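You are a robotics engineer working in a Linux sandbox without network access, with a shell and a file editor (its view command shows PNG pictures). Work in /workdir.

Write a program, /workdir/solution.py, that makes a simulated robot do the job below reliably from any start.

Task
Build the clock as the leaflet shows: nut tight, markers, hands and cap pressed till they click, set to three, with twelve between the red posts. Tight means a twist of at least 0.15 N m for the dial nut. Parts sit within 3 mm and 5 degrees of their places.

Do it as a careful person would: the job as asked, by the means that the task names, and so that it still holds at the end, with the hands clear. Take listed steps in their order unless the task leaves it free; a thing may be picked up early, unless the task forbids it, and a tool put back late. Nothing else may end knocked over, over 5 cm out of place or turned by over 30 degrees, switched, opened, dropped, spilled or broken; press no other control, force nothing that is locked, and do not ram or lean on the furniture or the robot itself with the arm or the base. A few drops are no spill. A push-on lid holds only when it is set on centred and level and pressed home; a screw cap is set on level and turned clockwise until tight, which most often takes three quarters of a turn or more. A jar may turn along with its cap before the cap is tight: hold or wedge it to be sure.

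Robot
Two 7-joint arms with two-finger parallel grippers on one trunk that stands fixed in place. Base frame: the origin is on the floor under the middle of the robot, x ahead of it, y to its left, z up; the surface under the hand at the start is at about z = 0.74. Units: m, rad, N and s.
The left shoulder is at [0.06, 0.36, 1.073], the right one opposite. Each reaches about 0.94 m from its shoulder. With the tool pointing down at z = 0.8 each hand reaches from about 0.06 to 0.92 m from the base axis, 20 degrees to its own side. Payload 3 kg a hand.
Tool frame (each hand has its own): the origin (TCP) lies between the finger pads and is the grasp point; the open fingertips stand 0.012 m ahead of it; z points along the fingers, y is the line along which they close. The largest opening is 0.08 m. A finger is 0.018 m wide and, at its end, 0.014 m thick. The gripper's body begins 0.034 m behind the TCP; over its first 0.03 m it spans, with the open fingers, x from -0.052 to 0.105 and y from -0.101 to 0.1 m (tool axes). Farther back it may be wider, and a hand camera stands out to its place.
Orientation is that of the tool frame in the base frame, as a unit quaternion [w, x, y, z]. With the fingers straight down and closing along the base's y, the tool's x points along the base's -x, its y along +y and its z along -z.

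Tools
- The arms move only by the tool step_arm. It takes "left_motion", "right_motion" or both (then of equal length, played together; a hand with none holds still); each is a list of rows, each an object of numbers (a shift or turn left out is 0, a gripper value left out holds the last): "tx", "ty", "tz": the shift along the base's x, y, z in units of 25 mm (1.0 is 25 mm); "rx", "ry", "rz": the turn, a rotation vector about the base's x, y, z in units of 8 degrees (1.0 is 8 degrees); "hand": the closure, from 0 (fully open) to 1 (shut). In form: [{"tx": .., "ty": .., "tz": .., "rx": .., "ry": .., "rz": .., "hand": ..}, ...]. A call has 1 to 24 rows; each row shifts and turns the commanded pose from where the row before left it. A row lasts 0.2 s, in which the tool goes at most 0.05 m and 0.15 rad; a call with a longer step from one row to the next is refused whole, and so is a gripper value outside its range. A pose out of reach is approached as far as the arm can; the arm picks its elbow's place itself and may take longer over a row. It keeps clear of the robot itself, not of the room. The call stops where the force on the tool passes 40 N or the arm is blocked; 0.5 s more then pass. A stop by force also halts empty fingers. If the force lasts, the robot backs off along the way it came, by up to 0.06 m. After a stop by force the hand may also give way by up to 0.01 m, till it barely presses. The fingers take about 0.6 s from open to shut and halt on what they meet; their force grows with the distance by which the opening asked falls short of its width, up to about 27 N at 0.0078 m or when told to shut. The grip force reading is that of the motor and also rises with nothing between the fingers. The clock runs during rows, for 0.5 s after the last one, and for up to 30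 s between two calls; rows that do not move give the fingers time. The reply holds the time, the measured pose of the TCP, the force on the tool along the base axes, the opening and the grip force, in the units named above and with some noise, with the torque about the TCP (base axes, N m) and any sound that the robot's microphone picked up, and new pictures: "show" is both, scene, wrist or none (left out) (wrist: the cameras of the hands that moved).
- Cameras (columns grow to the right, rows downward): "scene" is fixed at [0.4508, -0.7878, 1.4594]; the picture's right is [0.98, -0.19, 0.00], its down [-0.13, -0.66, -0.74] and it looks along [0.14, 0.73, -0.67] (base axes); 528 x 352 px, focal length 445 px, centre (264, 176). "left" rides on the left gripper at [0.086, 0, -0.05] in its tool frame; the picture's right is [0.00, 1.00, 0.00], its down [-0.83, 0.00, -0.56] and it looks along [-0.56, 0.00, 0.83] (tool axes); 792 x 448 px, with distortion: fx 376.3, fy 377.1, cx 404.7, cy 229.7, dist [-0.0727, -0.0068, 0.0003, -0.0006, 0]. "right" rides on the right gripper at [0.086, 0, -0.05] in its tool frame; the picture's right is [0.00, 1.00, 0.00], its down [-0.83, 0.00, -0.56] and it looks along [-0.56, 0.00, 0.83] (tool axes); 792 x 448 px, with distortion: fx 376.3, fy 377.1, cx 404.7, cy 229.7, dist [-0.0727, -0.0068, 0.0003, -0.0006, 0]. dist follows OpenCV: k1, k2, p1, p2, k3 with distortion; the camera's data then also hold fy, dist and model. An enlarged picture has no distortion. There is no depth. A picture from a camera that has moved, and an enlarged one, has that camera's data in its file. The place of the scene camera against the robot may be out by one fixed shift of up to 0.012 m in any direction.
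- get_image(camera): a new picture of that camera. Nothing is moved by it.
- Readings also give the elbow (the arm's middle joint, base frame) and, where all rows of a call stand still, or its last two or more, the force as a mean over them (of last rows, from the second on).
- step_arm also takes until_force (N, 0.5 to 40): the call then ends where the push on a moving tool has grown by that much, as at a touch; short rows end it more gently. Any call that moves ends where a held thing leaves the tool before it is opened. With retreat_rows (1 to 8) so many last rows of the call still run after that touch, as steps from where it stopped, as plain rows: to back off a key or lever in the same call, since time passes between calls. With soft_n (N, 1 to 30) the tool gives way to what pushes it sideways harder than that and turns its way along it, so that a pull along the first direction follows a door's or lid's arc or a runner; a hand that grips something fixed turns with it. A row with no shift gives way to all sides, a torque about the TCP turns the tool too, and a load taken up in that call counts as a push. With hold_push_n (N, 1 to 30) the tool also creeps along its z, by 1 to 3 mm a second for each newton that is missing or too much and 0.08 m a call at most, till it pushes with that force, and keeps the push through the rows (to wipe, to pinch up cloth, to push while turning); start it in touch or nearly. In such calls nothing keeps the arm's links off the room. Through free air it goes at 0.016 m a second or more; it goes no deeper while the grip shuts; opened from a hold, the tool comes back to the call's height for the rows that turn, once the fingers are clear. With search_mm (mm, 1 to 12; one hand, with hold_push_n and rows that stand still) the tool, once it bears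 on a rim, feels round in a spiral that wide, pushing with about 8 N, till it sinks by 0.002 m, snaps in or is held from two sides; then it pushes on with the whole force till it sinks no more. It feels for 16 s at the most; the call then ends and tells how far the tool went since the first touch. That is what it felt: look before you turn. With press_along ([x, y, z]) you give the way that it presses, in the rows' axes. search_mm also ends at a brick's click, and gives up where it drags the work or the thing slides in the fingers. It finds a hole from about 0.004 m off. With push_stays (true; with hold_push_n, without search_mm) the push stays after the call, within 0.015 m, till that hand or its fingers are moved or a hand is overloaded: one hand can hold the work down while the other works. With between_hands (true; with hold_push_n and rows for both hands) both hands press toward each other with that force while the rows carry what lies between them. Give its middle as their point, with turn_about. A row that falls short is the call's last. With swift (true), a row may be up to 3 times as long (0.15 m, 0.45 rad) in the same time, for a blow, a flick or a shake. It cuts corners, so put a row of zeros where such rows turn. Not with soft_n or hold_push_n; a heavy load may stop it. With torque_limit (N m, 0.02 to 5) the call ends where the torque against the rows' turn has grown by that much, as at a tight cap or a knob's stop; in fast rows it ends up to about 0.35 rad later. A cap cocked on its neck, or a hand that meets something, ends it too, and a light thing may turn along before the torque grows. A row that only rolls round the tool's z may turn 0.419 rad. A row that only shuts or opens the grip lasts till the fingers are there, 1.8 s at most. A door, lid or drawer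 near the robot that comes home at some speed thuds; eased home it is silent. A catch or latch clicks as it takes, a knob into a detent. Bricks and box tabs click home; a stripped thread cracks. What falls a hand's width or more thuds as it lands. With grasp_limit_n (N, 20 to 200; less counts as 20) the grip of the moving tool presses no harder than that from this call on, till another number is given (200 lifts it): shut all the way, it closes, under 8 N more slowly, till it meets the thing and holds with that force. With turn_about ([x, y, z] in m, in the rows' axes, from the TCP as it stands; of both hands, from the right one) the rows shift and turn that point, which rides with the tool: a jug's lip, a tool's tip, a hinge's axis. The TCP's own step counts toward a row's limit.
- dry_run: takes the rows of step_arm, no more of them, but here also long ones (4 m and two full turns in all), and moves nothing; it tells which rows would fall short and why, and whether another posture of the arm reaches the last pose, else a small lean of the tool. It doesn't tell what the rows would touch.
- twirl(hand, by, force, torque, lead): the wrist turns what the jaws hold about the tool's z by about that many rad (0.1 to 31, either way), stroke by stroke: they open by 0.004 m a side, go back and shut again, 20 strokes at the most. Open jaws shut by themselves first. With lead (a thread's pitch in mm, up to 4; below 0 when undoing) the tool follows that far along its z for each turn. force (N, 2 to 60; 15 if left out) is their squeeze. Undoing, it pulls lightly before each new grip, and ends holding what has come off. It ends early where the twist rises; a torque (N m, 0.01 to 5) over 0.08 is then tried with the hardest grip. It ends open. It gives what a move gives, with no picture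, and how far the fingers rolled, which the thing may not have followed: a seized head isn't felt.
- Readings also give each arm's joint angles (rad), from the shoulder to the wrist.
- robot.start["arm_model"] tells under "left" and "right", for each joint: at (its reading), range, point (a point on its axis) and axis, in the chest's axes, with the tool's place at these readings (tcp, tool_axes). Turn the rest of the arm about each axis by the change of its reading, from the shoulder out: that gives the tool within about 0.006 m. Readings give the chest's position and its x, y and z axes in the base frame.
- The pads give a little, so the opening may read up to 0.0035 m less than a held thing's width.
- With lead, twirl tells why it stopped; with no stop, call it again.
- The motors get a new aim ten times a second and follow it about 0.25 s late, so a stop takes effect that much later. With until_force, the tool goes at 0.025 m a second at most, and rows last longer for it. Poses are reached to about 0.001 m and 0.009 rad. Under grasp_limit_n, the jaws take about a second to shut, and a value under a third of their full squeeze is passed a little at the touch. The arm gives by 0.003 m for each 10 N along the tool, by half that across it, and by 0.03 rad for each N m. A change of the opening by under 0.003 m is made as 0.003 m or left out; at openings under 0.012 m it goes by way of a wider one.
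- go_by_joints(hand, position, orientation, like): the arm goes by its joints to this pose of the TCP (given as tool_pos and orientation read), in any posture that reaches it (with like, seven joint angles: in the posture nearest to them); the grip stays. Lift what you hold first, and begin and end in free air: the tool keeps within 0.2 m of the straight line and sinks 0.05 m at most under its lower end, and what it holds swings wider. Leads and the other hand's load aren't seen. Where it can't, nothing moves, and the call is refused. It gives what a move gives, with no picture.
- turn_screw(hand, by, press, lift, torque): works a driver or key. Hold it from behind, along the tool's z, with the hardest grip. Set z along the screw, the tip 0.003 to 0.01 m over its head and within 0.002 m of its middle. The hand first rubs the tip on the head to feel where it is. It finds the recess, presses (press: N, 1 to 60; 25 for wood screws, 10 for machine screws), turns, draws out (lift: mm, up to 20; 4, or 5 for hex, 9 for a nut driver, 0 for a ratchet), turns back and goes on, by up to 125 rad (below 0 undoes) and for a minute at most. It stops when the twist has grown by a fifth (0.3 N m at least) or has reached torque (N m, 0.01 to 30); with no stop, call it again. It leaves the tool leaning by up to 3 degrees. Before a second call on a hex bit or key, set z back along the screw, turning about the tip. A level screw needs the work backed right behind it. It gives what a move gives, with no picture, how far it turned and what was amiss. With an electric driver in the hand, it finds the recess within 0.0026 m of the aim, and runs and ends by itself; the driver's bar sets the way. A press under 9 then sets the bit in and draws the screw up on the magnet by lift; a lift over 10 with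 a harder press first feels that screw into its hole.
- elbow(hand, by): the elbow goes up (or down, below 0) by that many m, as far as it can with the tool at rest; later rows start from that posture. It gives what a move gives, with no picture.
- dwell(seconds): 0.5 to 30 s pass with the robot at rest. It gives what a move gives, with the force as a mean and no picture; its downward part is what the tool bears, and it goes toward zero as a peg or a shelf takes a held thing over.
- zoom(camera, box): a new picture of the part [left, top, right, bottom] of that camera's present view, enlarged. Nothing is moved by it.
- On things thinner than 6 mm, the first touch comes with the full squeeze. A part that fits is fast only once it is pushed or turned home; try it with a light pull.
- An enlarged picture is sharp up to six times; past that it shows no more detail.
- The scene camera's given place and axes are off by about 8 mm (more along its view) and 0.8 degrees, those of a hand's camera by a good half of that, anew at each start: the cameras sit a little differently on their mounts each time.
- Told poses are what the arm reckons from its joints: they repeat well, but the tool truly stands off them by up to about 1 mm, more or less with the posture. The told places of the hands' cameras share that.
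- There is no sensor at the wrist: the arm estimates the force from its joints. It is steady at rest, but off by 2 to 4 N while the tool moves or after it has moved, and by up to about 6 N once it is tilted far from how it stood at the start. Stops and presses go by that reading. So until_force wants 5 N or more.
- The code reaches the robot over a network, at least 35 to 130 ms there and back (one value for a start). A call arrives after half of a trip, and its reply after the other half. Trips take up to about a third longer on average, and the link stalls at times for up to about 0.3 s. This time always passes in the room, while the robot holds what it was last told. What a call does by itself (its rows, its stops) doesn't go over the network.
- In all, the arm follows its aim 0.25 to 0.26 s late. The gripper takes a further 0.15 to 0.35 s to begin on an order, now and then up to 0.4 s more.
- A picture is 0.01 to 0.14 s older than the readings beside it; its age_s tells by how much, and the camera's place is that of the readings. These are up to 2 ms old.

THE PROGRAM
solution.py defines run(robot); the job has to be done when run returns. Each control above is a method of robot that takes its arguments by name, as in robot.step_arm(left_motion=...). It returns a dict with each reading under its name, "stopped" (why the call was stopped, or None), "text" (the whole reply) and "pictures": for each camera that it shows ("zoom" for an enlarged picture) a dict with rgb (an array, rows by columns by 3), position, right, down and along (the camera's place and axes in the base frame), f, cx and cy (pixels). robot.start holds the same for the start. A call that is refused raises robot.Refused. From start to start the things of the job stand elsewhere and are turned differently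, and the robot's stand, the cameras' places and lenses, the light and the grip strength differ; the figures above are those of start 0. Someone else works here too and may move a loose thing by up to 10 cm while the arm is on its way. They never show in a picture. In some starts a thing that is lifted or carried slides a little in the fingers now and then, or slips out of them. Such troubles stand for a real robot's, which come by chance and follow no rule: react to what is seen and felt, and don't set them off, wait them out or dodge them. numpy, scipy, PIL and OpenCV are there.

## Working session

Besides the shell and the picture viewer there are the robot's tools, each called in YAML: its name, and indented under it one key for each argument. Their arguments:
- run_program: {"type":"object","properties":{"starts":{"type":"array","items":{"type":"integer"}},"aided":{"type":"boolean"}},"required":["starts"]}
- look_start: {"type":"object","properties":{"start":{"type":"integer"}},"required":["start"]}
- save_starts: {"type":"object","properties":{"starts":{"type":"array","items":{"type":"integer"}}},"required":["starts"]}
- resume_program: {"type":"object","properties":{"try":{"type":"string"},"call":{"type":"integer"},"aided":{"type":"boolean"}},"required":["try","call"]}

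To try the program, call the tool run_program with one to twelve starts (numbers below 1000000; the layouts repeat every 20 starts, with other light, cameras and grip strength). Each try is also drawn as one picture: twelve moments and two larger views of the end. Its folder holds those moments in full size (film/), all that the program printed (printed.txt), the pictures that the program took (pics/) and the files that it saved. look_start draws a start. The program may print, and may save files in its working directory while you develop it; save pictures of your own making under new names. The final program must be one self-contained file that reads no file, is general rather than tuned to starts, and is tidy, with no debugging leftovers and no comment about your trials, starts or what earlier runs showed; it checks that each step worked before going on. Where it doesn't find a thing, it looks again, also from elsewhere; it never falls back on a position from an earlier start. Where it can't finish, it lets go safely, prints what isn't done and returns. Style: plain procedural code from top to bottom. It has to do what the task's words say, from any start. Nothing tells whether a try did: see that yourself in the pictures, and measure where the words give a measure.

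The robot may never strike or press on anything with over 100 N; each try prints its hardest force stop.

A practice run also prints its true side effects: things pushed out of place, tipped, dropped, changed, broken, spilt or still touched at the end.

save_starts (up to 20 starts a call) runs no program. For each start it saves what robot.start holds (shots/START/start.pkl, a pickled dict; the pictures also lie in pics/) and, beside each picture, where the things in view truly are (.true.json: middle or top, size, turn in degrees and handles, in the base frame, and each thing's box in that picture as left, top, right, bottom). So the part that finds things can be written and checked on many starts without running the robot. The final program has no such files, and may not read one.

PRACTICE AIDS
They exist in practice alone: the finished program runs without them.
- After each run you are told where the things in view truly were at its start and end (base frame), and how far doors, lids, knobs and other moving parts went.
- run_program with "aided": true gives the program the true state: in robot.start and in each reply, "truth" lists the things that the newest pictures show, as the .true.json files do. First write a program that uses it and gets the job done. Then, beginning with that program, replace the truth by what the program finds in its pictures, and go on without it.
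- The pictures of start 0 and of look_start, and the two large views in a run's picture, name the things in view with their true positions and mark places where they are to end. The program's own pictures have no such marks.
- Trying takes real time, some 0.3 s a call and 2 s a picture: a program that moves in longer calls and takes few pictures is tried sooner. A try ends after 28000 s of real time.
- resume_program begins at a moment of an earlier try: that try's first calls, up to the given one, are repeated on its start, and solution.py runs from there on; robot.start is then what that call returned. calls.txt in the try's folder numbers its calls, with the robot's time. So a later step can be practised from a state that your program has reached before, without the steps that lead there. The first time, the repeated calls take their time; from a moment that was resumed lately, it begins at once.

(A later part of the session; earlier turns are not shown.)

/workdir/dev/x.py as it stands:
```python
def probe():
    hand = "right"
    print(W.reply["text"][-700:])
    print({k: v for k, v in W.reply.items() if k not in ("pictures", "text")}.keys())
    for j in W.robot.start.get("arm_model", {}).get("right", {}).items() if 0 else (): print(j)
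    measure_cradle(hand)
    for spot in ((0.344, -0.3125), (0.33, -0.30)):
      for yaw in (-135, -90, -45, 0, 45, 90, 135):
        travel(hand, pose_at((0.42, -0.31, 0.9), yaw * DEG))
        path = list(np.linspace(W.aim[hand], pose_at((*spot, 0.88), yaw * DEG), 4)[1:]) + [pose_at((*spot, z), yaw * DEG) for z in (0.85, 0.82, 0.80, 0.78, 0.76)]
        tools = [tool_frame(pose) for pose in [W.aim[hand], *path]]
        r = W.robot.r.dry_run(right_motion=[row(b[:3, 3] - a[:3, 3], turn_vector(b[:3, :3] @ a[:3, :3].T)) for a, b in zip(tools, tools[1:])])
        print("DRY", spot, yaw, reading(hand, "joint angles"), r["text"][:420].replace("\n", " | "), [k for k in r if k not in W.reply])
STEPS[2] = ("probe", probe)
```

```bash
cd /workdir; cat dev/p1_base.py dev/p2_vision.py
```

```text
"""Builds the poured clock: movement, rubber washer, panel, brass washer, nut, markers, hands, cap."""
from functools import partial
from itertools import dropwhile, permutations
from types import SimpleNamespace

import cv2
import numpy as np
from scipy.ndimage import gaussian_filter1d, maximum_filter
from scipy.optimize import least_squares
from scipy.spatial.transform import Rotation

MM = 0.001
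DEG = np.pi / 180
UP = np.array([0.0, 0.0, 1.0])
HANDS = ("left", "right")

# The robot. A tool pose is (x, y, z, yaw, lean about x, lean about y); yaw 0 has the camera toward the robot.
SIDE = {"left": 1, "right": -1}
TOOL_DOWN = np.diag([-1.0, 1.0, -1.0])
FULL_OPENING = 80 * MM
FINGERTIP = 12 * MM
HAND_POINTS = MM * np.array(  # in the tool's frame: its body, the box on its back, the camera and the wrist
    [(x, y, -34) for x in (-20, 0, 20) for y in np.linspace(-101, 101, 15)]
    + [(x, y, z) for x in (-52, -36) for y in (-30, 0, 30) for z in (-45, -65, -85)]
    + [(x, y, -46) for x in (72, 88, 105) for y in (-14, 14)]
    + [(x, y, z) for x in (-50, 50) for y in (-40, 0, 40) for z in (-105, -135, -165)])
TABLE_Z = 0.74

# The kit. Heights are above the table unless a name says otherwise.
BOARD = 9 * MM
CASE_HALF, CASE_HEIGHT = 27.5 * MM, 16.5 * MM
SHAFT = ((4 * MM, 36.8 * MM), (2.35 * MM, 46 * MM), (1.35 * MM, 60 * MM))  # radius, top above the case's foot
HANGER = (46.5 * MM, 8.5 * MM, 2 * MM)  # reach from the shaft, half width, height above the case's foot
POCKET_FLOOR, POCKET_TOP, SEAT, GUIDE_TOP = 34.5 * MM, 39.6 * MM, 54 * MM, 63.5 * MM
POST = (74.2 * MM, 101 * MM)
PANEL_HALF, PANEL_THICKNESS, PANEL_ON_BLOCK = 90 * MM, 6 * MM, 55 * MM
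HOLE_CIRCLE = 73 * MM
CLOCK_STEPS = MM * np.array([(103, 64), (82, 70), (67, 86), (14, 100)])  # half widths and heights that enclose the clock
NUT_PITCH, NUT_TWIST = 1 * MM, 0.24  # the twist in N m, with a margin over the 0.15 asked for
HOLE_RADIUS = {"large marker": 3.85 * MM, "small marker": 2.62 * MM, "shaft": 4.5 * MM}
SEATS = {"rubber washer": CASE_HEIGHT, "brass washer": 26.3 * MM, "dial nut": 28.3 * MM,  # above the case's foot
         "hour hand": 39.6 * MM, "minute hand": 48.2 * MM, "cap": 56.2 * MM}
HOURS = {"hour hand": 3, "minute hand": 12}
UNDER = {"hour hand": "dial nut", "minute hand": "hour hand", "cap": "minute hand"}


def round_part(radius, height, top, grip, tint, bore=0.0, bevel=0.0, dome=0.0, pin=(0, 0), blade=()):
    """Sizes in millimetres. top is the height of its top where it is laid out, grip how far the fingertips reach below that."""
    return SimpleNamespace(radius=radius * MM, height=height * MM, top=top * MM, grip=grip * MM, tint=tint,
                           bore=bore * MM, bevel=bevel * MM, dome=dome * MM, pin_radius=pin[0] * MM,
                           pin=pin[1] * MM, blade=np.array(blade) * MM)


PARTS = {
    "rubber washer": round_part(13, 4, 20, 4.5, "dark", bore=4.4),
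    "brass washer": round_part(11, 2, 18, 3.2, "gold", bore=4.4),
    "dial nut": round_part(11.4, 9, 18, 7.8, "grey", bore=4.3, bevel=0.75),
    "large marker": round_part(8, 9, 28, 7.8, "gold", bevel=0.8, pin=(3.7, 5)),
    "small marker": round_part(6, 9, 28, 7.8, "dark", bevel=0.8, pin=(2.45, 5)),
    "hour hand": round_part(7, 8, 17, 6.8, "gold", bore=2.6, blade=((12, 3.8), (33, 6.5), (46, 0.3))),
    "minute hand": round_part(7, 8, 17, 6.8, "gold", bore=1.6, blade=((12, 3), (48, 4.5), (66, 0.3))),
    "cap": round_part(6, 9, 18, 7.5, "red", dome=3),
}

W = SimpleNamespace()  # the robot and what is known so far


class Trouble(Exception):
    """A step did not go as planned."""


# ---------------------------------------------------------------- frames

def frame(position=(0, 0, 0), rotation=np.eye(3)):
    result = np.eye(4)
    result[:3, :3], result[:3, 3] = rotation, position
    return result


def turn(vector):
    return Rotation.from_rotvec(vector).as_matrix()


def turn_vector(rotation):
    return Rotation.from_matrix(rotation).as_rotvec()


def upright(position, yaw=0.0):
    return frame(position, turn(yaw * UP))


def nudge(x):
    """The frame for three shifts and a rotation vector."""
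    return frame(x[:3], turn(x[3:6]))


def place(pose, points):
    return np.asarray(points, float) @ pose[:3, :3].T + pose[:3, 3]


def inverse(pose):
    return np.linalg.inv(pose)


def heading(angle):
    return np.stack([np.cos(angle), np.sin(angle), np.zeros_like(angle)], -1)


def bearing(vector):
    return np.arctan2(vector[1], vector[0])


def lean_of(pose):
    return np.arccos(np.clip(pose[2, 2], -1, 1))


def tipped(pose, vector, pivot):
    """A pose turned by a rotation vector about one of its own points."""
    point = place(pose, pivot)
    return frame(point, turn(vector)) @ frame(-point) @ pose


def wrap(angle, period=2 * np.pi):
    return (angle + period / 2) % period - period / 2


def unit(vectors):
    return vectors / np.linalg.norm(vectors, axis=-1, keepdims=True)


def apart(a, b):
    """Level distance between two points."""
    return float(np.hypot(a[0] - b[0], a[1] - b[1]))


def tool_frame(pose):
    return frame(pose[:3], turn([pose[4], pose[5], 0]) @ turn(pose[3] * UP) @ TOOL_DOWN)


def tool_pose(tool, near_yaw):
    """The inverse of tool_frame, with the yaw that lies nearest to near_yaw."""
    axis = np.cross(UP, -tool[:3, 2])
    lean = axis / np.sinc(np.arccos(np.clip(-tool[2, 2], -1, 1)) / np.pi)
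    yaw = bearing((turn(-lean) @ tool[:3, :3] @ TOOL_DOWN)[:, 0])
    return np.r_[tool[:3, 3], near_yaw + wrap(yaw - near_yaw), lean[:2]]


def pose_at(position, yaw=0.0, pitch=0.0):
    """A tool pose; a pitch above zero makes the camera look more steeply down."""
    return np.r_[position, yaw, pitch * heading(yaw + np.pi / 2)[:2]]


def raised(pose, by):
    return pose + np.r_[0, 0, by, 0, 0, 0]


# ---------------------------------------------------------------- moving

def listen(reply):
    W.clicks += any(word in line for line in reply["text"].splitlines() if line.startswith("heard")
                    for word in ("snap", "click"))
    return reply


def note(reply):
    """Keeps a reply, and notices in it when a held thing is gone."""
    before, W.reply, W.settled = W.reply, listen(reply), False
    if W.held is not None:
        hand, name = W.held.hand, W.held.name
        if opening(hand) < W.held.opening - W.held.give or "left the tool" in (reply["stopped"] or ""):
            W.held, W.lost = None, (before[hand + "_tool_pos"] + reading(hand, "tool_pos")) / 2
            raise Trouble(f"the {name} slipped out of the fingers")
    return reply


def reading(hand, name):
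    return np.array(W.reply[f"{hand}_{name}"])


def tool_now(hand):
    w, x, y, z = reading(hand, "orientation")
    return frame(reading(hand, "tool_pos"), Rotation.from_quat([x, y, z, w]).as_matrix())


def pose_now(hand):
    return tool_pose(tool_now(hand), W.aim[hand][3])


def opening(hand):
    return float(reading(hand, "grip_width"))


def row(shift=np.zeros(3), spin=np.zeros(3)):
    values = np.r_[np.asarray(shift) / (25 * MM), np.asarray(spin) / (8 * DEG)]
    return dict(zip(("tx", "ty", "tz", "rx", "ry", "rz"), map(float, values)))


def play(paths, **options):
    """Runs the hands through lists of tool poses, one row each. Returns why it was stopped, or None."""
    count = len(next(iter(paths.values())))
    for first in range(0, count, 24):
        motions = {}
        for hand, path in paths.items():
            tools = [tool_frame(pose) for pose in [W.aim[hand], *path[first:first + 24]]]
            motions[hand + "_motion"] = [row(b[:3, 3] - a[:3, 3], turn_vector(b[:3, :3] @ a[:3, :3].T))
                                         for a, b in zip(tools, tools[1:])]
        stopped = note(W.robot.step_arm(**motions, **options))["stopped"]
        for hand, path in paths.items():
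            done = path[first:first + 24]
            W.aim[hand] = np.array(done[len(done) // 2 if stopped else -1])
            if stopped:
                W.aim[hand] = pose_now(hand)
        if stopped:
            return stopped
    return None


def lines(goals, speed):
    """Straight paths from the present aims to the goals, all with the same number of rows."""
    steps = 1
    for hand, goal in goals.items():
        change = goal - W.aim[hand]
        steps = max(steps, np.linalg.norm(change[:3]) / (0.2 * speed),
                    (abs(change[3]) + np.linalg.norm(change[4:])) / 0.14)
    return {hand: list(np.linspace(W.aim[hand], goal, int(np.ceil(steps)) + 1)[1:]) for hand, goal in goals.items()}


def move_hands(goals, speed=0.2):
    """A move through free air. The arm lands up to half a millimetre off its aim, so the aim is averaged."""
    stopped = play(lines(goals, speed))
    if stopped:
        raise Trouble(f"a move was stopped: {stopped}")
    for hand, goal in goals.items():
        error = pose_now(hand) - goal
        if np.linalg.norm(error[:3]) > 6 * MM:
            W.aim[hand] = goal + error
            raise Trouble(f"the {hand} hand fell short of its goal")
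        W.aim[hand] = goal + 0.3 * error


def move(hand, goal, speed=0.2):
    move_hands({hand: goal}, speed)


def lift(hand, by, speed=0.1):
    """Straight up from a touch or a press, after which the aim is no longer known."""
    play(lines({hand: raised(W.aim[hand], by)}, speed))
    W.aim[hand] = pose_now(hand)


def set_jaws(hand, width):
    """A stop by force halts the fingers, so the order is then given again."""
    closure = float(np.clip(1 - width / FULL_OPENING, 0, 1))
    for _ in range(3):
        if not note(W.robot.step_arm(**{hand + "_motion": [{"hand": closure}]}))["stopped"]:
            return
        W.aim[hand] = pose_now(hand)


def rest(seconds=0.5):
    note(W.robot.dwell(seconds=seconds))
    W.settled = True


def shoulder(hand):
    return np.array([0.06, 0.36 * SIDE[hand], 1.073])


def azimuth(hand, pose):
    return bearing(pose[:3] - shoulder(hand))


def follow_wrist(hand):
    """Takes up the tool's pose after the arm has gone its own way."""
    W.aim[hand][3] = SIDE[hand] * reading(hand, "joint angles")[6] + azimuth(hand, W.aim[hand])
    W.aim[hand] = pose_now(hand)


def spare_reach(hand, pose):
    """How much farther the arm could stretch at this tool pose."""
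    axis = tool_frame(pose)[:3, 2]
    offset = pose[:3] - 0.207 * axis - shoulder(hand)
    along = offset @ axis
    return 0.719 - np.hypot(along, np.linalg.norm(offset - along * axis) - 0.088)


def spare_roll(hand, pose):
    """How far the last wrist joint stays from its stops at this tool pose."""
    roll = SIDE[hand] * (pose[3] - azimuth(hand, pose))
    return min(119 * DEG - roll, roll + 209 * DEG)


# ---------------------------------------------------------------- cameras

def told_camera(picture):
    axes = np.array([picture["right"], picture["down"], picture["along"]]).T
    return frame(picture["position"], Rotation.from_matrix(axes).as_matrix())


def project(view, points):
    seen = (np.asarray(points) - view.camera[:3, 3]) @ view.camera[:3, :3]
    return seen[..., :2] / np.maximum(seen[..., 2:], 1e-3) * view.f + view.centre


def on_level(view, pixels, z):
    """Where the rays through these pixels meet the height z."""
    slopes = (np.asarray(pixels) - view.centre) / view.f
    rays = np.concatenate([slopes, np.ones_like(slopes[..., :1])], -1) @ view.camera[:3, :3].T
    return view.camera[:3, 3] + rays * (z - view.camera[2, 3]) / rays[..., 2:]


def hide(view, corners):
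    """Marks the part of a view that a convex body with these corners covers."""
    hull = cv2.convexHull(np.clip(project(view, corners), -2e4, 2e4).astype(np.int32))
    cv2.fillConvexPoly(view.clear, hull, 0)


def make_view(hand, picture, rgb, f, centre, clear):
    """A picture with its calibrated camera, the tool's frame at that moment and the fingers masked."""
    tool = frame(reading(hand, "tool_pos"), (told_camera(picture) @ inverse(W.told_mount[hand]))[:3, :3])
    view = SimpleNamespace(hand=hand, shade=np.log(rgb.astype(np.float32) + 16), clear=clear, fields={},
                           f=f, centre=np.array(centre), tool=tool, camera=tool @ W.mount[hand])
    half, margin = opening(hand) / 2, W.mount_doubt[hand]
    for side in (-1, 1):
        for sections in (((0.012, 0, 0.014), (-0.006, 0, 0.014)), ((-0.006, 0.005, 0.014), (-0.03, 0.013, 0.03))):
            hide(view, place(tool, [(x * (0.0095 + margin), side * (half + y), z + margin) for x in (-1, 1)
                                    for z, inner, outer in sections for y in (inner - margin / 4, outer + margin)]))
    return view


def enlarge(hand, box):
    if not W.settled:
        rest()
    return listen(W.robot.zoom(camera=hand, box=[float(edge) for edge in box]))["pictures"]["zoom"]


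def close_view(hand, points, margin):
    """An enlarged picture that holds these points with a margin around them."""
    lens = W.lens[hand]
    seen = place(inverse(tool_now(hand) @ W.mount[hand]), np.atleast_2d(points))
    slopes = seen[:, :2] / seen[:, 2:]
    square = (slopes ** 2).sum(1, keepdims=True).clip(0, 2)
    pixels = slopes * (1 + lens.k1 * square + lens.k2 * square ** 2) * lens.f + lens.centre
    spread = margin * lens.f / seen[:, 2:] * np.sqrt(1 + square)
    low, high = (pixels - spread).min(0), (pixels + spread).max(0)
    size = lens.size * np.clip(((high - low) / lens.size).max(), 1 / 6, 1)
    corner = np.clip((low + high - size) / 2, 0, lens.size - size)
    picture = enlarge(hand, np.r_[corner, corner + size])
    rgb = picture["rgb"]
    centre = (picture["cx"] - 0.5, picture["cy"] - 0.5)
    return make_view(hand, picture, rgb, picture["f"], centre, np.ones(rgb.shape[:2], np.uint8))


def wide_view(hand):
    """The camera's whole field at twice its resolution, blended from four enlarged pictures."""
    lens = W.lens[hand]
    f, size, centre = 2 * lens.f, tuple(int(n) for n in 2.1 * lens.size), 2.1 * lens.centre
    total, weights = np.zeros((size[1], size[0], 3), np.float32), np.zeros(size[::-1], np.float32)
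    for corner in np.array([(0, 0), (0.46, 0), (0, 0.46), (0.46, 0.46)]):
        picture = enlarge(hand, np.r_[corner * lens.size, (corner + 0.54) * lens.size])
        scale = f / picture["f"]
        warp = np.c_[scale * np.eye(2), centre - scale * np.array([picture["cx"] - 0.5, picture["cy"] - 0.5])]
        inside = np.pad(np.ones(np.array(picture["rgb"].shape[:2]) - 4, np.uint8), 2)
        weight = cv2.warpAffine(cv2.distanceTransform(inside, cv2.DIST_L1, 3), warp, size)
        tile = cv2.warpAffine(picture["rgb"], warp, size).astype(np.float32)
        shared = (weight > 1) & (weights > 1)
        if shared.any():
            tile *= (total[shared] / weights[shared, None]).sum(0) / tile[shared].sum(0)
        total += tile * weight[..., None]
        weights += weight
    rgb = total / np.maximum(weights, 1e-6)[..., None]
    return make_view(hand, picture, rgb, f, centre, (weights > 1).astype(np.uint8))


def viewpoint(hand, target, distance, yaw=0.0, pitch=0.0):
    """The tool pose that has the target in the middle of the hand's picture."""
< truncated lines 377-412 >
...edges[:, :3]), edges[:, 3:] @ pose[:3, :3].T]


def facing(edges, eye):
    """Which points of an anticlockwise level edge have their outer side toward the eye."""
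    return (np.cross(edges[:, 3:], UP) * (eye - edges[:, :3])).sum(1) > 0


def flanks(radius, low, high, eye, count=6):
    """The two straight edges of an upright cylinder."""
    distance = np.hypot(eye[0], eye[1])
    if distance < 2 * radius or distance * (high - low) < 1.2 * MM * np.linalg.norm(eye):
        return np.zeros((0, 6))
    feet = radius * heading(bearing(eye) + np.array([-1, 1]) * np.arccos(radius / distance))
    return np.vstack([segment(foot + low * UP, foot + high * UP, count) for foot in feet])


def rounded_rim(part, eye):
    """Where a part's bevelled or domed top stands against the background."""
    curve = (part.radius ** 2 + part.dome ** 2) / (2 * part.dome) if part.dome else part.bevel
    least = np.arccos(part.radius / curve) if part.dome else 0.0
    edges = ring(1, 0)
    slopes = np.arctan(-(edges[:, :3] @ eye) / (eye[2] + 1e-9))
    normals = np.maximum(slopes, least)[:, None]
    edges[:, :3] *= part.radius + curve * (np.cos(normals) - np.cos(least))
    edges[:, 2:3] = part.dome + curve * (np.sin(normals) - 1)
    return edges[slopes > 0]


def round_outline(part, eye):
    """A disc, ring, marker, cap or hub with the middle of its top at the origin, seen from any side."""
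    above, below = eye[2] > 0, eye[2] < -part.height
    foot = ring(part.radius, -part.height)
    edges = [foot[facing(foot, eye) != below]]
    if part.bore and above:
        edges += [ring(part.bore, 0, 32), ring(part.radius - part.bevel, 0)]
    else:
        edges += [flanks(part.radius, -part.height, -part.bevel, eye), rounded_rim(part, eye)]
    if part.bore and below:
        edges += [ring(part.bore, -part.height, 32)]
    if part.pin:
        end = -part.height - part.pin
        tip = ring(part.pin_radius - MM, end, 12)
        pin = np.vstack([flanks(part.pin_radius, end + MM, -part.height, eye, 4), tip[facing(tip, eye) != (eye[2] < end)]])
        crossings = pin[:, :3] + (eye - pin[:, :3]) * ((part.height + pin[:, 2]) / (pin[:, 2] - eye[2]))[:, None]
        edges.append(pin[below | (np.hypot(*crossings[:, :2].T) > part.radius + 0.5 * MM)])
    if len(part.blade):
        edges.append(blade_outline(part, eye))
    return np.vstack(edges)


def blade_outline(part, eye):
    z = 0.8 * MM - part.height
    return np.vstack([segment((a[0], side * a[1], z), (b[0], side * b[1], z), 12)
                      for a, b in zip(part.blade, part.blade[1:]) for side in (-1, 1)])


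def without_blade(part):
    return SimpleNamespace(**{**vars(part), "blade": ()})


def box_silhouette(half, low, high, eye, count, rounding=0.0):
    """The level edges of a square box that stand against the background."""
    edges = []
    for angle in np.arange(4) * np.pi / 2:
        slant = np.arctan2(eye @ heading(angle) - half, eye[2] - high)
        x = half - rounding * (1 - np.cos(slant))
        z = (low + rounding if slant > 0 else high - rounding) - rounding * np.sin(slant)
        edges.append(carried(upright((0, 0, 0), angle), segment((x, -0.9 * half, z), (x, 0.9 * half, z), count)))
    return np.vstack(edges)


def shaft_outline(eye, above=0.0):
    """The movement's bush, tube and spindle above a height, with the origin in the middle of the case's foot."""
    edges, low = [], max(above, CASE_HEIGHT)
    for radius, high in SHAFT:
        if high > low + 2 * MM:
            rim = ring(radius, high, 16)
            edges += [flanks(radius, low + 0.5 * MM, high - MM, eye, 10)]
            edges += [rim[facing(rim, eye) != (high == SHAFT[-1][1])]]
            low = high
    return np.vstack(edges)


def stack_outline(name, eye):
    """The shaft above a part's seat, and the nut or hub just under that seat."""
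    edges = [shaft_outline(eye, SEATS[name])]
    if name in UNDER:
        part = PARTS[UNDER[name]]
        top = (SEATS[UNDER[name]] + part.height) * UP
        edges.append(carried(frame(top), np.vstack([ring(part.radius - part.bevel, 0, 32),
                                                    flanks(part.radius, -part.height, 0, eye - top, 10)])))
    return np.vstack(edges)


def case_outline(eye):
    return np.vstack([box_silhouette(CASE_HALF, 0, CASE_HEIGHT, eye, 14, 3.2 * MM), shaft_outline(eye)])


def movement_outline(eye):
    edges = [case_outline(eye)]
    reach, half, z = HANGER
    if eye[0] > -0.6 * eye[2]:
        edges += [segment((reach, -half, z), (reach, half, z))]
        edges += [segment((reach - 10 * MM, y, z), (reach, y, z), 5) for y in (-half, half)]
    return np.vstack(edges)


def hole_places():
    """The twelve marker holes in the panel's frame."""
    return HOLE_CIRCLE * heading(np.arange(12) * np.pi / 6)


def hole_kind(hour):
    return "small marker" if hour % 3 else "large marker"


def hole_outline(kind, eye):
    return ring(HOLE_RADIUS[kind], 0, 24)


def panel_outline(eye):
    edges = [ring(HOLE_RADIUS[hole_kind(hour)], 0, 12, centre) for hour, centre in enumerate(hole_places())]
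    edges.append(ring(HOLE_RADIUS["shaft"], 0, 12))
    edges.append(box_silhouette(PANEL_HALF, -PANEL_THICKNESS, 0, eye, 20))
    return np.vstack(edges)


def dial_outline(eye):
    """The panel's edges, its empty holes and the markers in the others."""
    edges = [box_silhouette(PANEL_HALF, -PANEL_THICKNESS, 0, eye, 20)]
    for hour, centre in enumerate(hole_places()):
        part = PARTS[hole_kind(hour)]
        top = centre + part.height * UP
        edges.append(carried(frame(top), round_outline(part, eye - top))[::3] if hour in W.filled
                     else ring(HOLE_RADIUS[hole_kind(hour)], 0, 20, centre))
    return np.vstack(edges)


def cradle_outline(eye):
    """The tops of the posts' guides, with the pocket's walls or else the dial; the red posts stand toward +x."""
    edges = []
    for angle in np.arange(4) * np.pi / 2:
        side = []
        for y in (-1, 1):
            side += [segment((x, y * POST[0], GUIDE_TOP), (x, y * 91 * MM, GUIDE_TOP), 6) for x in (93.8 * MM, POST[1])]
            if not W.panel_seated:
                side += [segment((x, y * 12 * MM, POCKET_TOP), (x, y * 28 * MM, POCKET_TOP), 5) for x in (30.4 * MM, 36 * MM)]
                side += [segment((POST[0], y * POST[0], SEAT), (POST[0], y * 88 * MM, SEAT), 4)]
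        edges.append(carried(upright((0, 0, 0), angle), np.vstack(side)))
    if W.panel_seated:
        top = (SEAT + PANEL_THICKNESS) * UP
        edges.append(carried(frame(top), dial_outline(eye - top)))
    return np.vstack(edges)


# ---------------------------------------------------------------- matching outlines to pictures

def lookup(image, pixels, outside=0):
    """An image's values at these pixels, without interpolation."""
    x, y = np.rint(pixels[..., 0]).astype(int), np.rint(pixels[..., 1]).astype(int)
    inside = (x >= 0) & (y >= 0) & (x < image.shape[1]) & (y < image.shape[0])
    values = image[y.clip(0, image.shape[0] - 1), x.clip(0, image.shape[1] - 1)]
    return np.where(inside.reshape(inside.shape + (1,) * (image.ndim - 2)), values, outside)


def edge_field(shade, clear):
    """At each pixel a complex number: its size tells how surely there is an edge, its angle twice the normal's."""
    smooth = cv2.GaussianBlur(shade, (0, 0), 0.8)
    gx, gy = (cv2.Sobel(smooth, -1, *order) / 8 for order in ((1, 0), (0, 1)))
    field = ((gx * gx - gy * gy).sum(2) + 2j * (gx * gy).sum(2)) / ((gx * gx + gy * gy).sum(2) + 0.004)
    return field * cv2.erode(clear, np.ones((5, 5), np.uint8))


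def pixels_per_metre(view, point):
    return view.f / max((point - view.camera[:3, 3]) @ view.camera[:3, 2], 0.02)


def traced(view, outline, pose):
    """An outline's points in the room, their pixels and the edge's normals in the picture."""
    edges = carried(pose, outline(place(inverse(pose), view.camera[:3, 3])))
    pixels = project(view, edges[:, :3])
    along = project(view, edges[:, :3] + 0.1 * MM * edges[:, 3:]) - pixels
    return edges[:, :3], pixels, unit(along[:, ::-1] * [1, -1] + 1e-12)


def search(views, outline, poses, span, step, axes=np.eye(3)[:2]):
    """Tries each pose on a grid of shifts along two axes. Returns the best pose and its score, at most 1."""
    ticks = np.arange(-span, span + step / 2, step)
    grid = np.stack(np.meshgrid(ticks, ticks), -1).reshape(-1, 2)
    best, best_score = poses[0], -1.0
    for pose in poses:
        scores, seen, count = np.zeros(len(grid)), np.zeros(len(grid)), 0
        for view in views:
            shrink = max(1, int(0.8 * step * pixels_per_metre(view, pose[:3, 3]) + 0.5))
            if shrink not in view.fields:
                height, width = np.array(view.clear.shape) // shrink
                shade = view.shade[:height * shrink, :width * shrink].reshape(height, shrink, width, shrink, 3)
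                clear = view.clear[shrink // 2::shrink, shrink // 2::shrink][:height, :width]
                view.fields[shrink] = edge_field(shade.mean((1, 3)), np.ascontiguousarray(clear))
            points, pixels, normals = traced(view, outline, pose)
            rates = np.stack([(project(view, points + MM * axis) - pixels) / MM for axis in axes])
            moved = (pixels + np.tensordot(grid, rates, 1) + 0.5) / shrink - 0.5
            field = lookup(view.fields[shrink], moved)
            scores += (field * (normals[:, 0] - 1j * normals[:, 1]) ** 2).real.sum(1)
            seen += (field != 0).sum(1)
            count += len(points)
        scores /= np.maximum(seen, 0.5 * count)
        if scores.max() > best_score:
            best, best_score = frame(grid[scores.argmax()] @ axes) @ pose, scores.max()
    return best, best_score


def likeness(views, outline, pose):
    """How well the pictures show an outline at this pose, from 0 to 1."""
    return np.mean([search([view], outline, [pose], 0.5 * MM, 0.5 * MM)[1] for view in views])


def nearby_edges(view, pixels, normals, reach):
    """For each pixel: how far along its normal the best edge lies, how sure it is, and whether it is in view."""
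    blur = max(0.7, reach / 6)
    step = blur / 2
    offsets = np.arange(-np.ceil(reach / step) - 6, np.ceil(reach / step) + 7) * step
    across = pixels[:, None] + offsets[:, None] * normals[:, None]
    profile = 0
    for sideways in np.array([-2, -1, 0, 1, 2]) * max(1, blur / 2):
        spots = (across + sideways * normals[:, None, ::-1] * [1, -1]).astype(np.float32)
        profile += np.exp(cv2.remap(view.shade, spots[..., 0], spots[..., 1], cv2.INTER_LINEAR, None, cv2.BORDER_REPLICATE))
    profile /= profile.mean(1, keepdims=True)
    slope = np.linalg.norm(gaussian_filter1d(profile, 2, axis=1, order=1, mode="nearest"), axis=2) * 6
    before, at, after = slope[:, 4:-6], slope[:, 5:-5], slope[:, 6:-4]
    sure = at ** 2 / (at ** 2 + 0.15 ** 2) * ((at >= before) & (at > after))
    rows, best = np.arange(len(pixels)), (sure * np.sqrt(at) * np.exp(-(offsets[5:-5] / reach) ** 2)).argmax(1)
    before, at, after = before[rows, best], at[rows, best], after[rows, best]
    found = offsets[5:-5][best] + step * np.clip(0.5 * (after - before) / (2 * at - before - after + 1e-9), -1, 1)
    return found, sure[rows, best], lookup(view.clear, across[:, 4:-4]).all(1)


def doubts(level=0.0, height=0.0, yaw=0.0, lean=0.0, ray=np.zeros(3), axes=np.eye(3)):
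    """Rows of a shift and a turn by which a pose may well be off; ray is one more shift."""
    rows = np.diag([level, level, height, lean, lean, yaw]) @ np.kron(np.eye(2), axes.T)
    return np.vstack([rows, np.r_[ray, 0, 0, 0]])


def along_ray(view, point, length):
    return length * unit(point - view.camera[:3, 3])


def fit(views, outline, pose, doubt, reach=MM, in_view=0.5):
    """Fits an outline to the pictures' edges. Returns the pose and the share of the outline that was seen."""
    fitted, x = pose, np.zeros(len(doubt))
    for narrowing in (1, 1, 0.5, 0.5, 0.3, 0.3):
        rows, misses, sures, count = [], [], [], 0
        for view in views:
            window = max(2.0, narrowing * reach * pixels_per_metre(view, fitted[:3, 3]))
            points, pixels, normals = traced(view, outline, fitted)
            found, sure, seen = nearby_edges(view, pixels, normals, window)
            shifts = doubt[:, None, :3] + np.cross(doubt[:, None, 3:], points - fitted[:3, 3])
            rates = ((project(view, points + 0.01 * shifts) - pixels) * normals).sum(2).T / 0.01
            tolerance = max(0.7, window / 4)
            rows.append(rates[seen] / tolerance)
            misses.append(found[seen] / tolerance)
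            sures.append(sure[seen])
            count += len(points)
        rows, misses, sures = np.vstack(rows), np.concatenate(misses), np.concatenate(sures)
        change = np.zeros(len(doubt))
        for _ in range(6):
            weights = 0.3 * sures / (1 + (misses - rows @ change) ** 2) ** 2
            change = np.linalg.solve(rows.T * weights @ rows + np.eye(len(doubt)), rows.T * weights @ misses - x)
        x += change
        shift, spin = (x @ doubt).reshape(2, 3)
        fitted = frame(pose[:3, 3] + shift, turn(spin) @ pose[:3, :3])
    matched = (sures > 0.3) & (np.abs(misses - rows @ change) < 1.8)
    return fitted, matched.sum() / max(len(matched), in_view * count)


def plan_view(view, z, step):
    """The picture as seen from above if all lay at the height z: the points, their shades and which are seen."""
    x, y = np.meshgrid(np.arange(0.2, 0.95, step), np.arange(-0.75, 0.6, step), indexing="ij")
    points = np.stack([x, y, np.full_like(x, z)], -1)
    pixels = project(view, points).astype(np.float32)
    clear = lookup(view.clear, pixels).astype(np.uint8)
    rows, columns = (np.flatnonzero(clear.any(axis)) for axis in (1, 0))
    window = np.s_[rows[0]:rows[-1] + 1, columns[0]:columns[-1] + 1]
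    shade = cv2.remap(view.shade, pixels[window][..., 0], pixels[window][..., 1], cv2.INTER_LINEAR)
    return points[window], shade, np.ascontiguousarray(clear[window])


def peaks(points, scores, least, spacing):
    """The points at a score map's local maxima above a least score, best first."""
    found = (scores == maximum_filter(scores, spacing)) & (scores > least)
    return points[found][np.argsort(-scores[found])]


def circles(view, z, radius, least=0.3):
    """The middles of level circles of this radius at the height z."""
    step = 0.7 * MM
    points, shade, clear = plan_view(view, z, step)
    field = edge_field(shade, clear)
    ticks = np.arange(-int(radius / step) - 3, int(radius / step) + 4)
    spots = ticks[None] + 1j * ticks[:, None]
    weights = np.exp(-0.5 * (np.abs(spots) - radius / step) ** 2 / 0.6)
    kernel = weights * np.exp(2j * np.angle(spots)) / weights.sum()
    scores = sum(cv2.filter2D(np.float32(part(field)), -1, np.float32(part(kernel))) for part in (np.real, np.imag))
    return peaks(points, scores, least, 11)
```

```bash
cd /workdir; mv dev/x.py dev/x_probe.txt; sed -n 372,394p dev/p1_base.py; sed -n 1,22p dev/p2_vision.py; cat dev/p3_find.py
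```

```text
    return make_view(hand, picture, rgb, f, centre, (weights > 1).astype(np.uint8))


def viewpoint(hand, target, distance, yaw=0.0, pitch=0.0):
    """The tool pose that has the target in the middle of the hand's picture."""
    pose = pose_at(np.zeros(3), yaw, pitch)
    pose[:3] = target - place(tool_frame(pose) @ W.mount[hand], [0, 0, distance])
    return pose


def begin(robot):
    W.robot, W.reply, W.settled, W.clicks, W.table, W.dragged = robot, robot.start, False, 0, TABLE_Z, 0.0
    W.cradle = W.movement = W.panel = W.held = W.lost = W.taken = None
    W.views, W.failed_grips, W.homes, W.filled, W.panel_seated = [], [], {}, set(), False
    W.aim, W.lens, W.told_mount, W.mount, W.mount_doubt = {}, {}, {}, {}, {}
    for hand in HANDS:
        picture = robot.start["pictures"][hand]
        W.aim[hand] = tool_pose(tool_now(hand), 0.0)
        W.lens[hand] = SimpleNamespace(f=picture["f"], centre=np.array([picture["cx"], picture["cy"]]),
                                       k1=picture["dist"][0], k2=picture["dist"][1],
                                       size=np.array(picture["rgb"].shape[1::-1], float))
        W.told_mount[hand] = inverse(tool_now(hand)) @ told_camera(picture)
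        W.mount[hand], W.mount_doubt[hand] = W.told_mount[hand], 8 * MM


# ---------------------------------------------------------------- outlines
# An outline is a function of the eye's place in a thing's frame. It gives rows of points on the
# thing's visible edges, each followed by the edge's direction.

def ring(radius, z, count=48, centre=(0, 0)):
    angles = (np.arange(count) + 0.5) * 2 * np.pi / count
    return np.c_[radius * heading(angles) + [centre[0], centre[1], z], heading(angles + np.pi / 2)]


def segment(a, b, count=8):
    a, b = np.array(a, float), np.array(b, float)
    return np.c_[np.linspace(a, b, count + 2)[1:-1], np.tile(unit(b - a), (count, 1))]


def carried(pose, edges):
    return np.c_[place(pose, edges[:, :3]), edges[:, 3:] @ pose[:3, :3].T]


def facing(edges, eye):
    """Which points of an anticlockwise level edge have their outer side toward the eye."""


# ---------------------------------------------------------------- finding things

def middle_of(part, pose):
    return place(pose, -part.height / 2 * UP)


def turned(pose, angles):
    return [pose @ upright((0, 0, 0), angle) for angle in angles]


def tinted(tint, shades):
    """Which of these shades, given as the logarithms of red, green and blue, have this tint."""
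    red, yellow = shades[..., 0] - shades[..., 1], shades[..., 1] - shades[..., 2]
    if tint == "red":
        return (red > 0.5) & (yellow < 0.35)
    if tint == "gold":
        return (yellow > 0.5) & (red < 0.55)
    return (np.abs(red) < 0.17) & (np.abs(yellow - 0.03) < 0.2)


def shades_at(view, points):
    pixels = project(view, points)
    return lookup(view.shade, pixels)[lookup(view.clear, pixels) > 0]


def tint_fits(view, name, pose):
    """Whether a good share of a part has its tint; the rest may glare or mirror what is near."""
    part = PARTS[name]
    radii = part.bore + np.array([0.3, 0.55, 0.8]) * (part.radius - part.bore)
    body = np.vstack([ring(radius, -share * part.height, 16) for radius in radii for share in (0.1, 0.5)])
    shades = shades_at(view, place(pose, body[:, :3]))
    around = shades_at(view, middle_of(part, pose) + ring(part.radius + 9 * MM, 0)[:, :3])
    if len(shades) < 10 or len(around) < 5:
        return False
    fitting, lighter = tinted(part.tint, shades), shades.mean(1) - np.percentile(around.mean(1), 80)
    if part.tint == "dark":
        fitting &= lighter < -0.15
    if name == "large marker":
        fitting |= lighter > 0.15
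    return fitting.mean() > 0.2


def find_patches(view, name, z):
    """The places at the height z where a picture has a patch of a part's tint and size, best first."""
    part = PARTS[name]
    points, shade, clear = plan_view(view, z, MM)
    shade = cv2.GaussianBlur(shade, (0, 0), 1)
    size = part.radius / MM
    alike = tinted(part.tint, shade) & (clear > 0)
    if part.tint == "dark":
        alike &= cv2.morphologyEx(shade.mean(2), cv2.MORPH_BLACKHAT, np.ones((4 * int(size) + 1,) * 2, np.uint8)) > 0.25
    alike = np.float32(alike)
    scores = cv2.GaussianBlur(alike, (0, 0), 0.6 * size) - cv2.GaussianBlur(alike, (0, 0), 1.5 * size)
    return peaks(points, scores, 0.28, 2 * int(size) + 1)


def resting_poses(part, middle):
    """The ways in which a part may lie with its middle at this point."""
    pose, pivot = frame(middle + part.height / 2 * UP), -part.height / 2 * UP
    leans = (15, 30, 45, 60, 75, 90, 105) if part.height > 5 * MM else (12, 24, 36)
    return [pose, tipped(pose, [np.pi, 0, 0], pivot)] + [tipped(pose, lean * DEG * axis, pivot) for lean in leans
                                                          for axis in heading(np.arange(0, 360, 15) * DEG)]


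def aim_blade(views, part, pose, span=180):
    """Turns a hand about its hub, by up to so many degrees, to where the pictures show its blade. Also returns how well."""
    return search(views, partial(blade_outline, part), turned(pose, np.arange(-span, span + 1) * DEG), 0, 0.6 * MM)


def spot_stray(view, part, rough):
    """Looks in one picture for a part in any attitude near a point. Returns its middle and how well it shows."""
    outline = partial(round_outline, without_blade(part))
    middle = middle_of(part, search([view], outline, resting_poses(part, rough)[::5], 10 * MM, MM)[0])
    pose, score = search([view], outline, resting_poses(part, middle), 1.5 * MM, 0.5 * MM)
    return middle_of(part, pose), score


def fit_stray(views, part, rough):
    """A part in any attitude near a point, from two pictures. Returns its pose and how well it shows."""
    outline, best, best_score = partial(round_outline, without_blade(part)), frame(rough), 0.0
    middle = spot_stray(views[0], part, rough)[0]
    axes = [3 * unit(middle - views[0].camera[:3, 3]), 0.3 * views[0].camera[:3, 0]]
    middle = middle_of(part, search(views[1:], outline, resting_poses(part, middle)[::5], 8 * MM, 0.5 * MM, axes)[0])
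    tries = [search(views, outline, [frame(up * UP) @ pose for up in (-1.2 * MM, 0, 1.2 * MM)], 2.4 * MM, 0.6 * MM)
             for pose in resting_poses(part, middle)]
    for pose, _ in sorted(tries, key=lambda item: -item[1])[:8]:
        pose = fit(views, outline, pose, doubts(MM, MM, lean=8 * DEG, axes=pose[:3, :3]))[0]
        if len(part.blade):
            pose = aim_blade(views, part, pose)[0]
        doubt = doubts(MM, MM, 3 * DEG * bool(len(part.blade)), 5 * DEG, axes=pose[:3, :3])
        pose = fit(views, partial(round_outline, part), pose, doubt, 0.6 * MM)[0]
        score = likeness(views, partial(round_outline, part), pose)
        if score > best_score:
            best, best_score = pose, score
    return best, best_score


def find_parts(view, name, z=None, least=0.55):
    """The poses of all upright parts of this kind that a picture shows, best first."""
    part, found = PARTS[name], []
    outline = partial(round_outline, part)
    z = W.table + part.top if z is None else z
    for centre in circles(view, z, part.radius - 0.4 * part.bevel)[:60]:
        pose = upright(centre)
        if not tint_fits(view, name, pose):
            continue
        if len(part.blade):
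            pose = aim_blade([view], part, pose)[0]
        pose = search([view], outline, [pose], 2 * MM, 0.5 * MM)[0]
        doubt = part_doubts(part, MM, 0) + doubts(ray=along_ray(view, centre, W.mount_doubt[view.hand]))
        pose = fit([view], outline, pose, doubt)[0]
        score = likeness([view], outline, pose)
        if score > least and all(apart(pose[:3, 3], other[:3, 3]) > part.radius for _, other in found):
            found.append((score, pose))
    W.scores = sorted([round(s, 2) for s, _ in found])[::-1]
    return [pose for _, pose in sorted(found, key=lambda item: -item[0])]


def find_panel(view, z):
    """The panel by its circle of holes, or None."""
    points, shade, clear = plan_view(view, z, MM)
    light = shade[..., 2]
    depth = cv2.morphologyEx(light, cv2.MORPH_BLACKHAT, np.ones((13, 13), np.uint8)) * clear
    holes = peaks(points, cv2.GaussianBlur(depth, (0, 0), 1.5), 0.5, 13)[:200]
    best, best_seen = None, 0.5
    for centre in holes:
        spokes = (holes - centre)[np.abs(np.linalg.norm(holes - centre, axis=1) - HOLE_CIRCLE) < 5 * MM]
        votes = np.exp(12j * bearing(spokes.T)).sum()
        if abs(votes) > 5:
            poses = turned(upright(centre, np.angle(votes) / 12), np.array([-30, 0, 30]) * DEG)
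            pose = search([view], panel_outline, poses, 3 * MM, 1.5 * MM)[0]
            pose, seen = fit([view], panel_outline, pose, doubts(5 * MM, 10 * MM, 3 * DEG), 4 * MM)
            if seen > best_seen:
                best, best_seen = pose, seen
    return best


def find_cradle(view):
    """The cradle by its red posts, with x toward the side between them, or None."""
    points, shade, clear = plan_view(view, W.table + 45 * MM, MM)
    red = np.float32((shade[..., 0] - shade[..., 1] > 0.6) & (shade[..., 1] - shade[..., 2] < 0.25)) * clear
    posts = peaks(points, cv2.GaussianBlur(red, (0, 0), 9), 0.45, 41)[:6]
    spacing, best, best_seen = POST[0] + POST[1], None, 0.45
    for a in posts:
        for b in posts:
            if abs(apart(a, b) - spacing) < 20 * MM:
                yaw = bearing(b - a) - np.pi / 2
                centre = np.r_[((a + b - spacing * heading(yaw)) / 2)[:2], W.table]
                poses = turned(upright(centre, yaw), np.arange(-5, 6) * DEG)
                pose = search([view], cradle_outline, poses, 14 * MM, MM)[0]
                pose, seen = fit([view], cradle_outline, pose, doubts(2 * MM, 2 * MM, 2 * DEG), 1.5 * MM)
                if seen > best_seen:
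                    best, best_seen = pose, seen
    return best


def leaning(pose, angles, count=12):
    """A pose and the same one tipped by each angle to all sides, about the middle of the movement's case."""
    middle = frame((0, 0, CASE_HEIGHT / 2))
    return [pose] + [pose @ middle @ frame(rotation=turn(angle * axis)) @ inverse(middle)
                     for angle in angles for axis in heading(np.arange(count) * 2 * np.pi / count)]


def find_movements(view):
    """Places where a dark case with a brass shaft over it may stand, best first."""
    points, shade, clear = plan_view(view, W.table + 20 * MM, MM)
    light = shade.mean(2)
    bright = cv2.dilate(cv2.GaussianBlur(light, (0, 0), 5), np.ones((91, 91), np.uint8))
    dark = np.float32((light < bright - 0.55) & (np.abs(shade[..., 0] - shade[..., 2]) < 0.22)) * clear
    scores = cv2.GaussianBlur(dark, (0, 0), 14) - cv2.GaussianBlur(dark, (0, 0), 45)
    found = []
    for centre in peaks(points, scores, 0.22, 51)[:5]:
        poses = turned(upright(np.r_[centre[:2], W.table + BOARD]), np.arange(0, 90, 5) * DEG)
        pose, score = search([view], case_outline, poses, 12 * MM, 2 * MM)
        if score > 0.3:
            found.append((score, pose))
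    return [pose for _, pose in sorted(found, key=lambda item: -item[0])]


def fit_movement(views, rough):
    """The movement, level or tipped, with x toward its hanger, and the share of its outline that was seen."""
    best, best_seen = rough, 0.0
    for lift in (-8 * MM, -2 * MM, 4 * MM):
        poses = leaning(frame(lift * UP) @ rough, np.arange(6, 32, 6) * DEG, 16)
        pose = search(views, case_outline, poses, 12 * MM, 2 * MM)[0]
        pose = search(views, case_outline, turned(pose, np.arange(0, 90, 3) * DEG), 4 * MM, 2 * MM)[0]
        pose = fit(views, case_outline, pose, doubts(3 * MM, 3 * MM, 5 * DEG, 5 * DEG), 5 * MM)[0]
        pose = search(views, movement_outline, turned(pose, np.arange(4) * np.pi / 2), 0, MM)[0]
        pose, seen = fit(views, movement_outline, pose, doubts(2 * MM, 2 * MM, 3 * DEG, 3 * DEG), 1.5 * MM)
        if seen > best_seen:
            best, best_seen = pose, seen
    return best, best_seen


# ---------------------------------------------------------------- calibrating the hand cameras

def solve_mount(views, outlines, marks, size_known):
    """The camera's true place on the hand, from upright round marks seen at several turns of the wrist.
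    Returns the marks' true places and how closely the pictures agree."""
    def group(eye):
        return np.vstack([carried(frame(mark), outline(eye - mark)) for outline, mark in zip(outlines, marks)])

    def moved(x):
        return marks + np.c_[x[7:].reshape(-1, 2), np.full(len(marks), x[6])]

    def misses(x):
        for view in views:
            view.camera = view.tool @ W.mount[hand] @ nudge(x)
        places = moved(x)
        off = [(project(view, places[index]) - pixel) / pixels_per_metre(view, places[index])
               for view, index, pixel in sightings]
        rise, growth = places[0, 2] - height, np.sqrt(places.var(0).sum()) - size
        known = [rise, 10 * growth] if size_known else [5 * rise]
        return np.r_[np.ravel(off), 1e-3 * x, known] / MM

    hand, size, height, spread = views[0].hand, np.sqrt(marks.var(0).sum()), marks[0, 2], np.inf
    for span in (24 * MM, 2 * MM):
        sightings = []
        for view in views:
            shift = search([view], group, [frame()], span, span / 12)[0][:3, 3]
            for index, (outline, mark) in enumerate(zip(outlines, marks)):
                pose = search([view], outline, [frame(mark + shift)], 2 * MM + span / 8, 0.5 * MM)[0]
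                pose, seen = fit([view], outline, pose, doubts(2 * MM, ray=along_ray(view, mark, span / 2)))
                if seen > 0.6:
                    sightings.append((view, index, project(view, pose[:3, 3])))
        if len(sightings) < 0.6 * len(views) * len(marks):
            return marks, np.inf
        x = least_squares(misses, np.zeros(7 + 2 * len(marks)), loss="soft_l1", f_scale=0.3, x_scale=MM).x
        spread = np.percentile(np.abs(misses(x)[:2 * len(sightings)]), 85) * MM
        marks = moved(x)
        W.mount[hand] = W.mount[hand] @ nudge(x)
    return marks, spread
```

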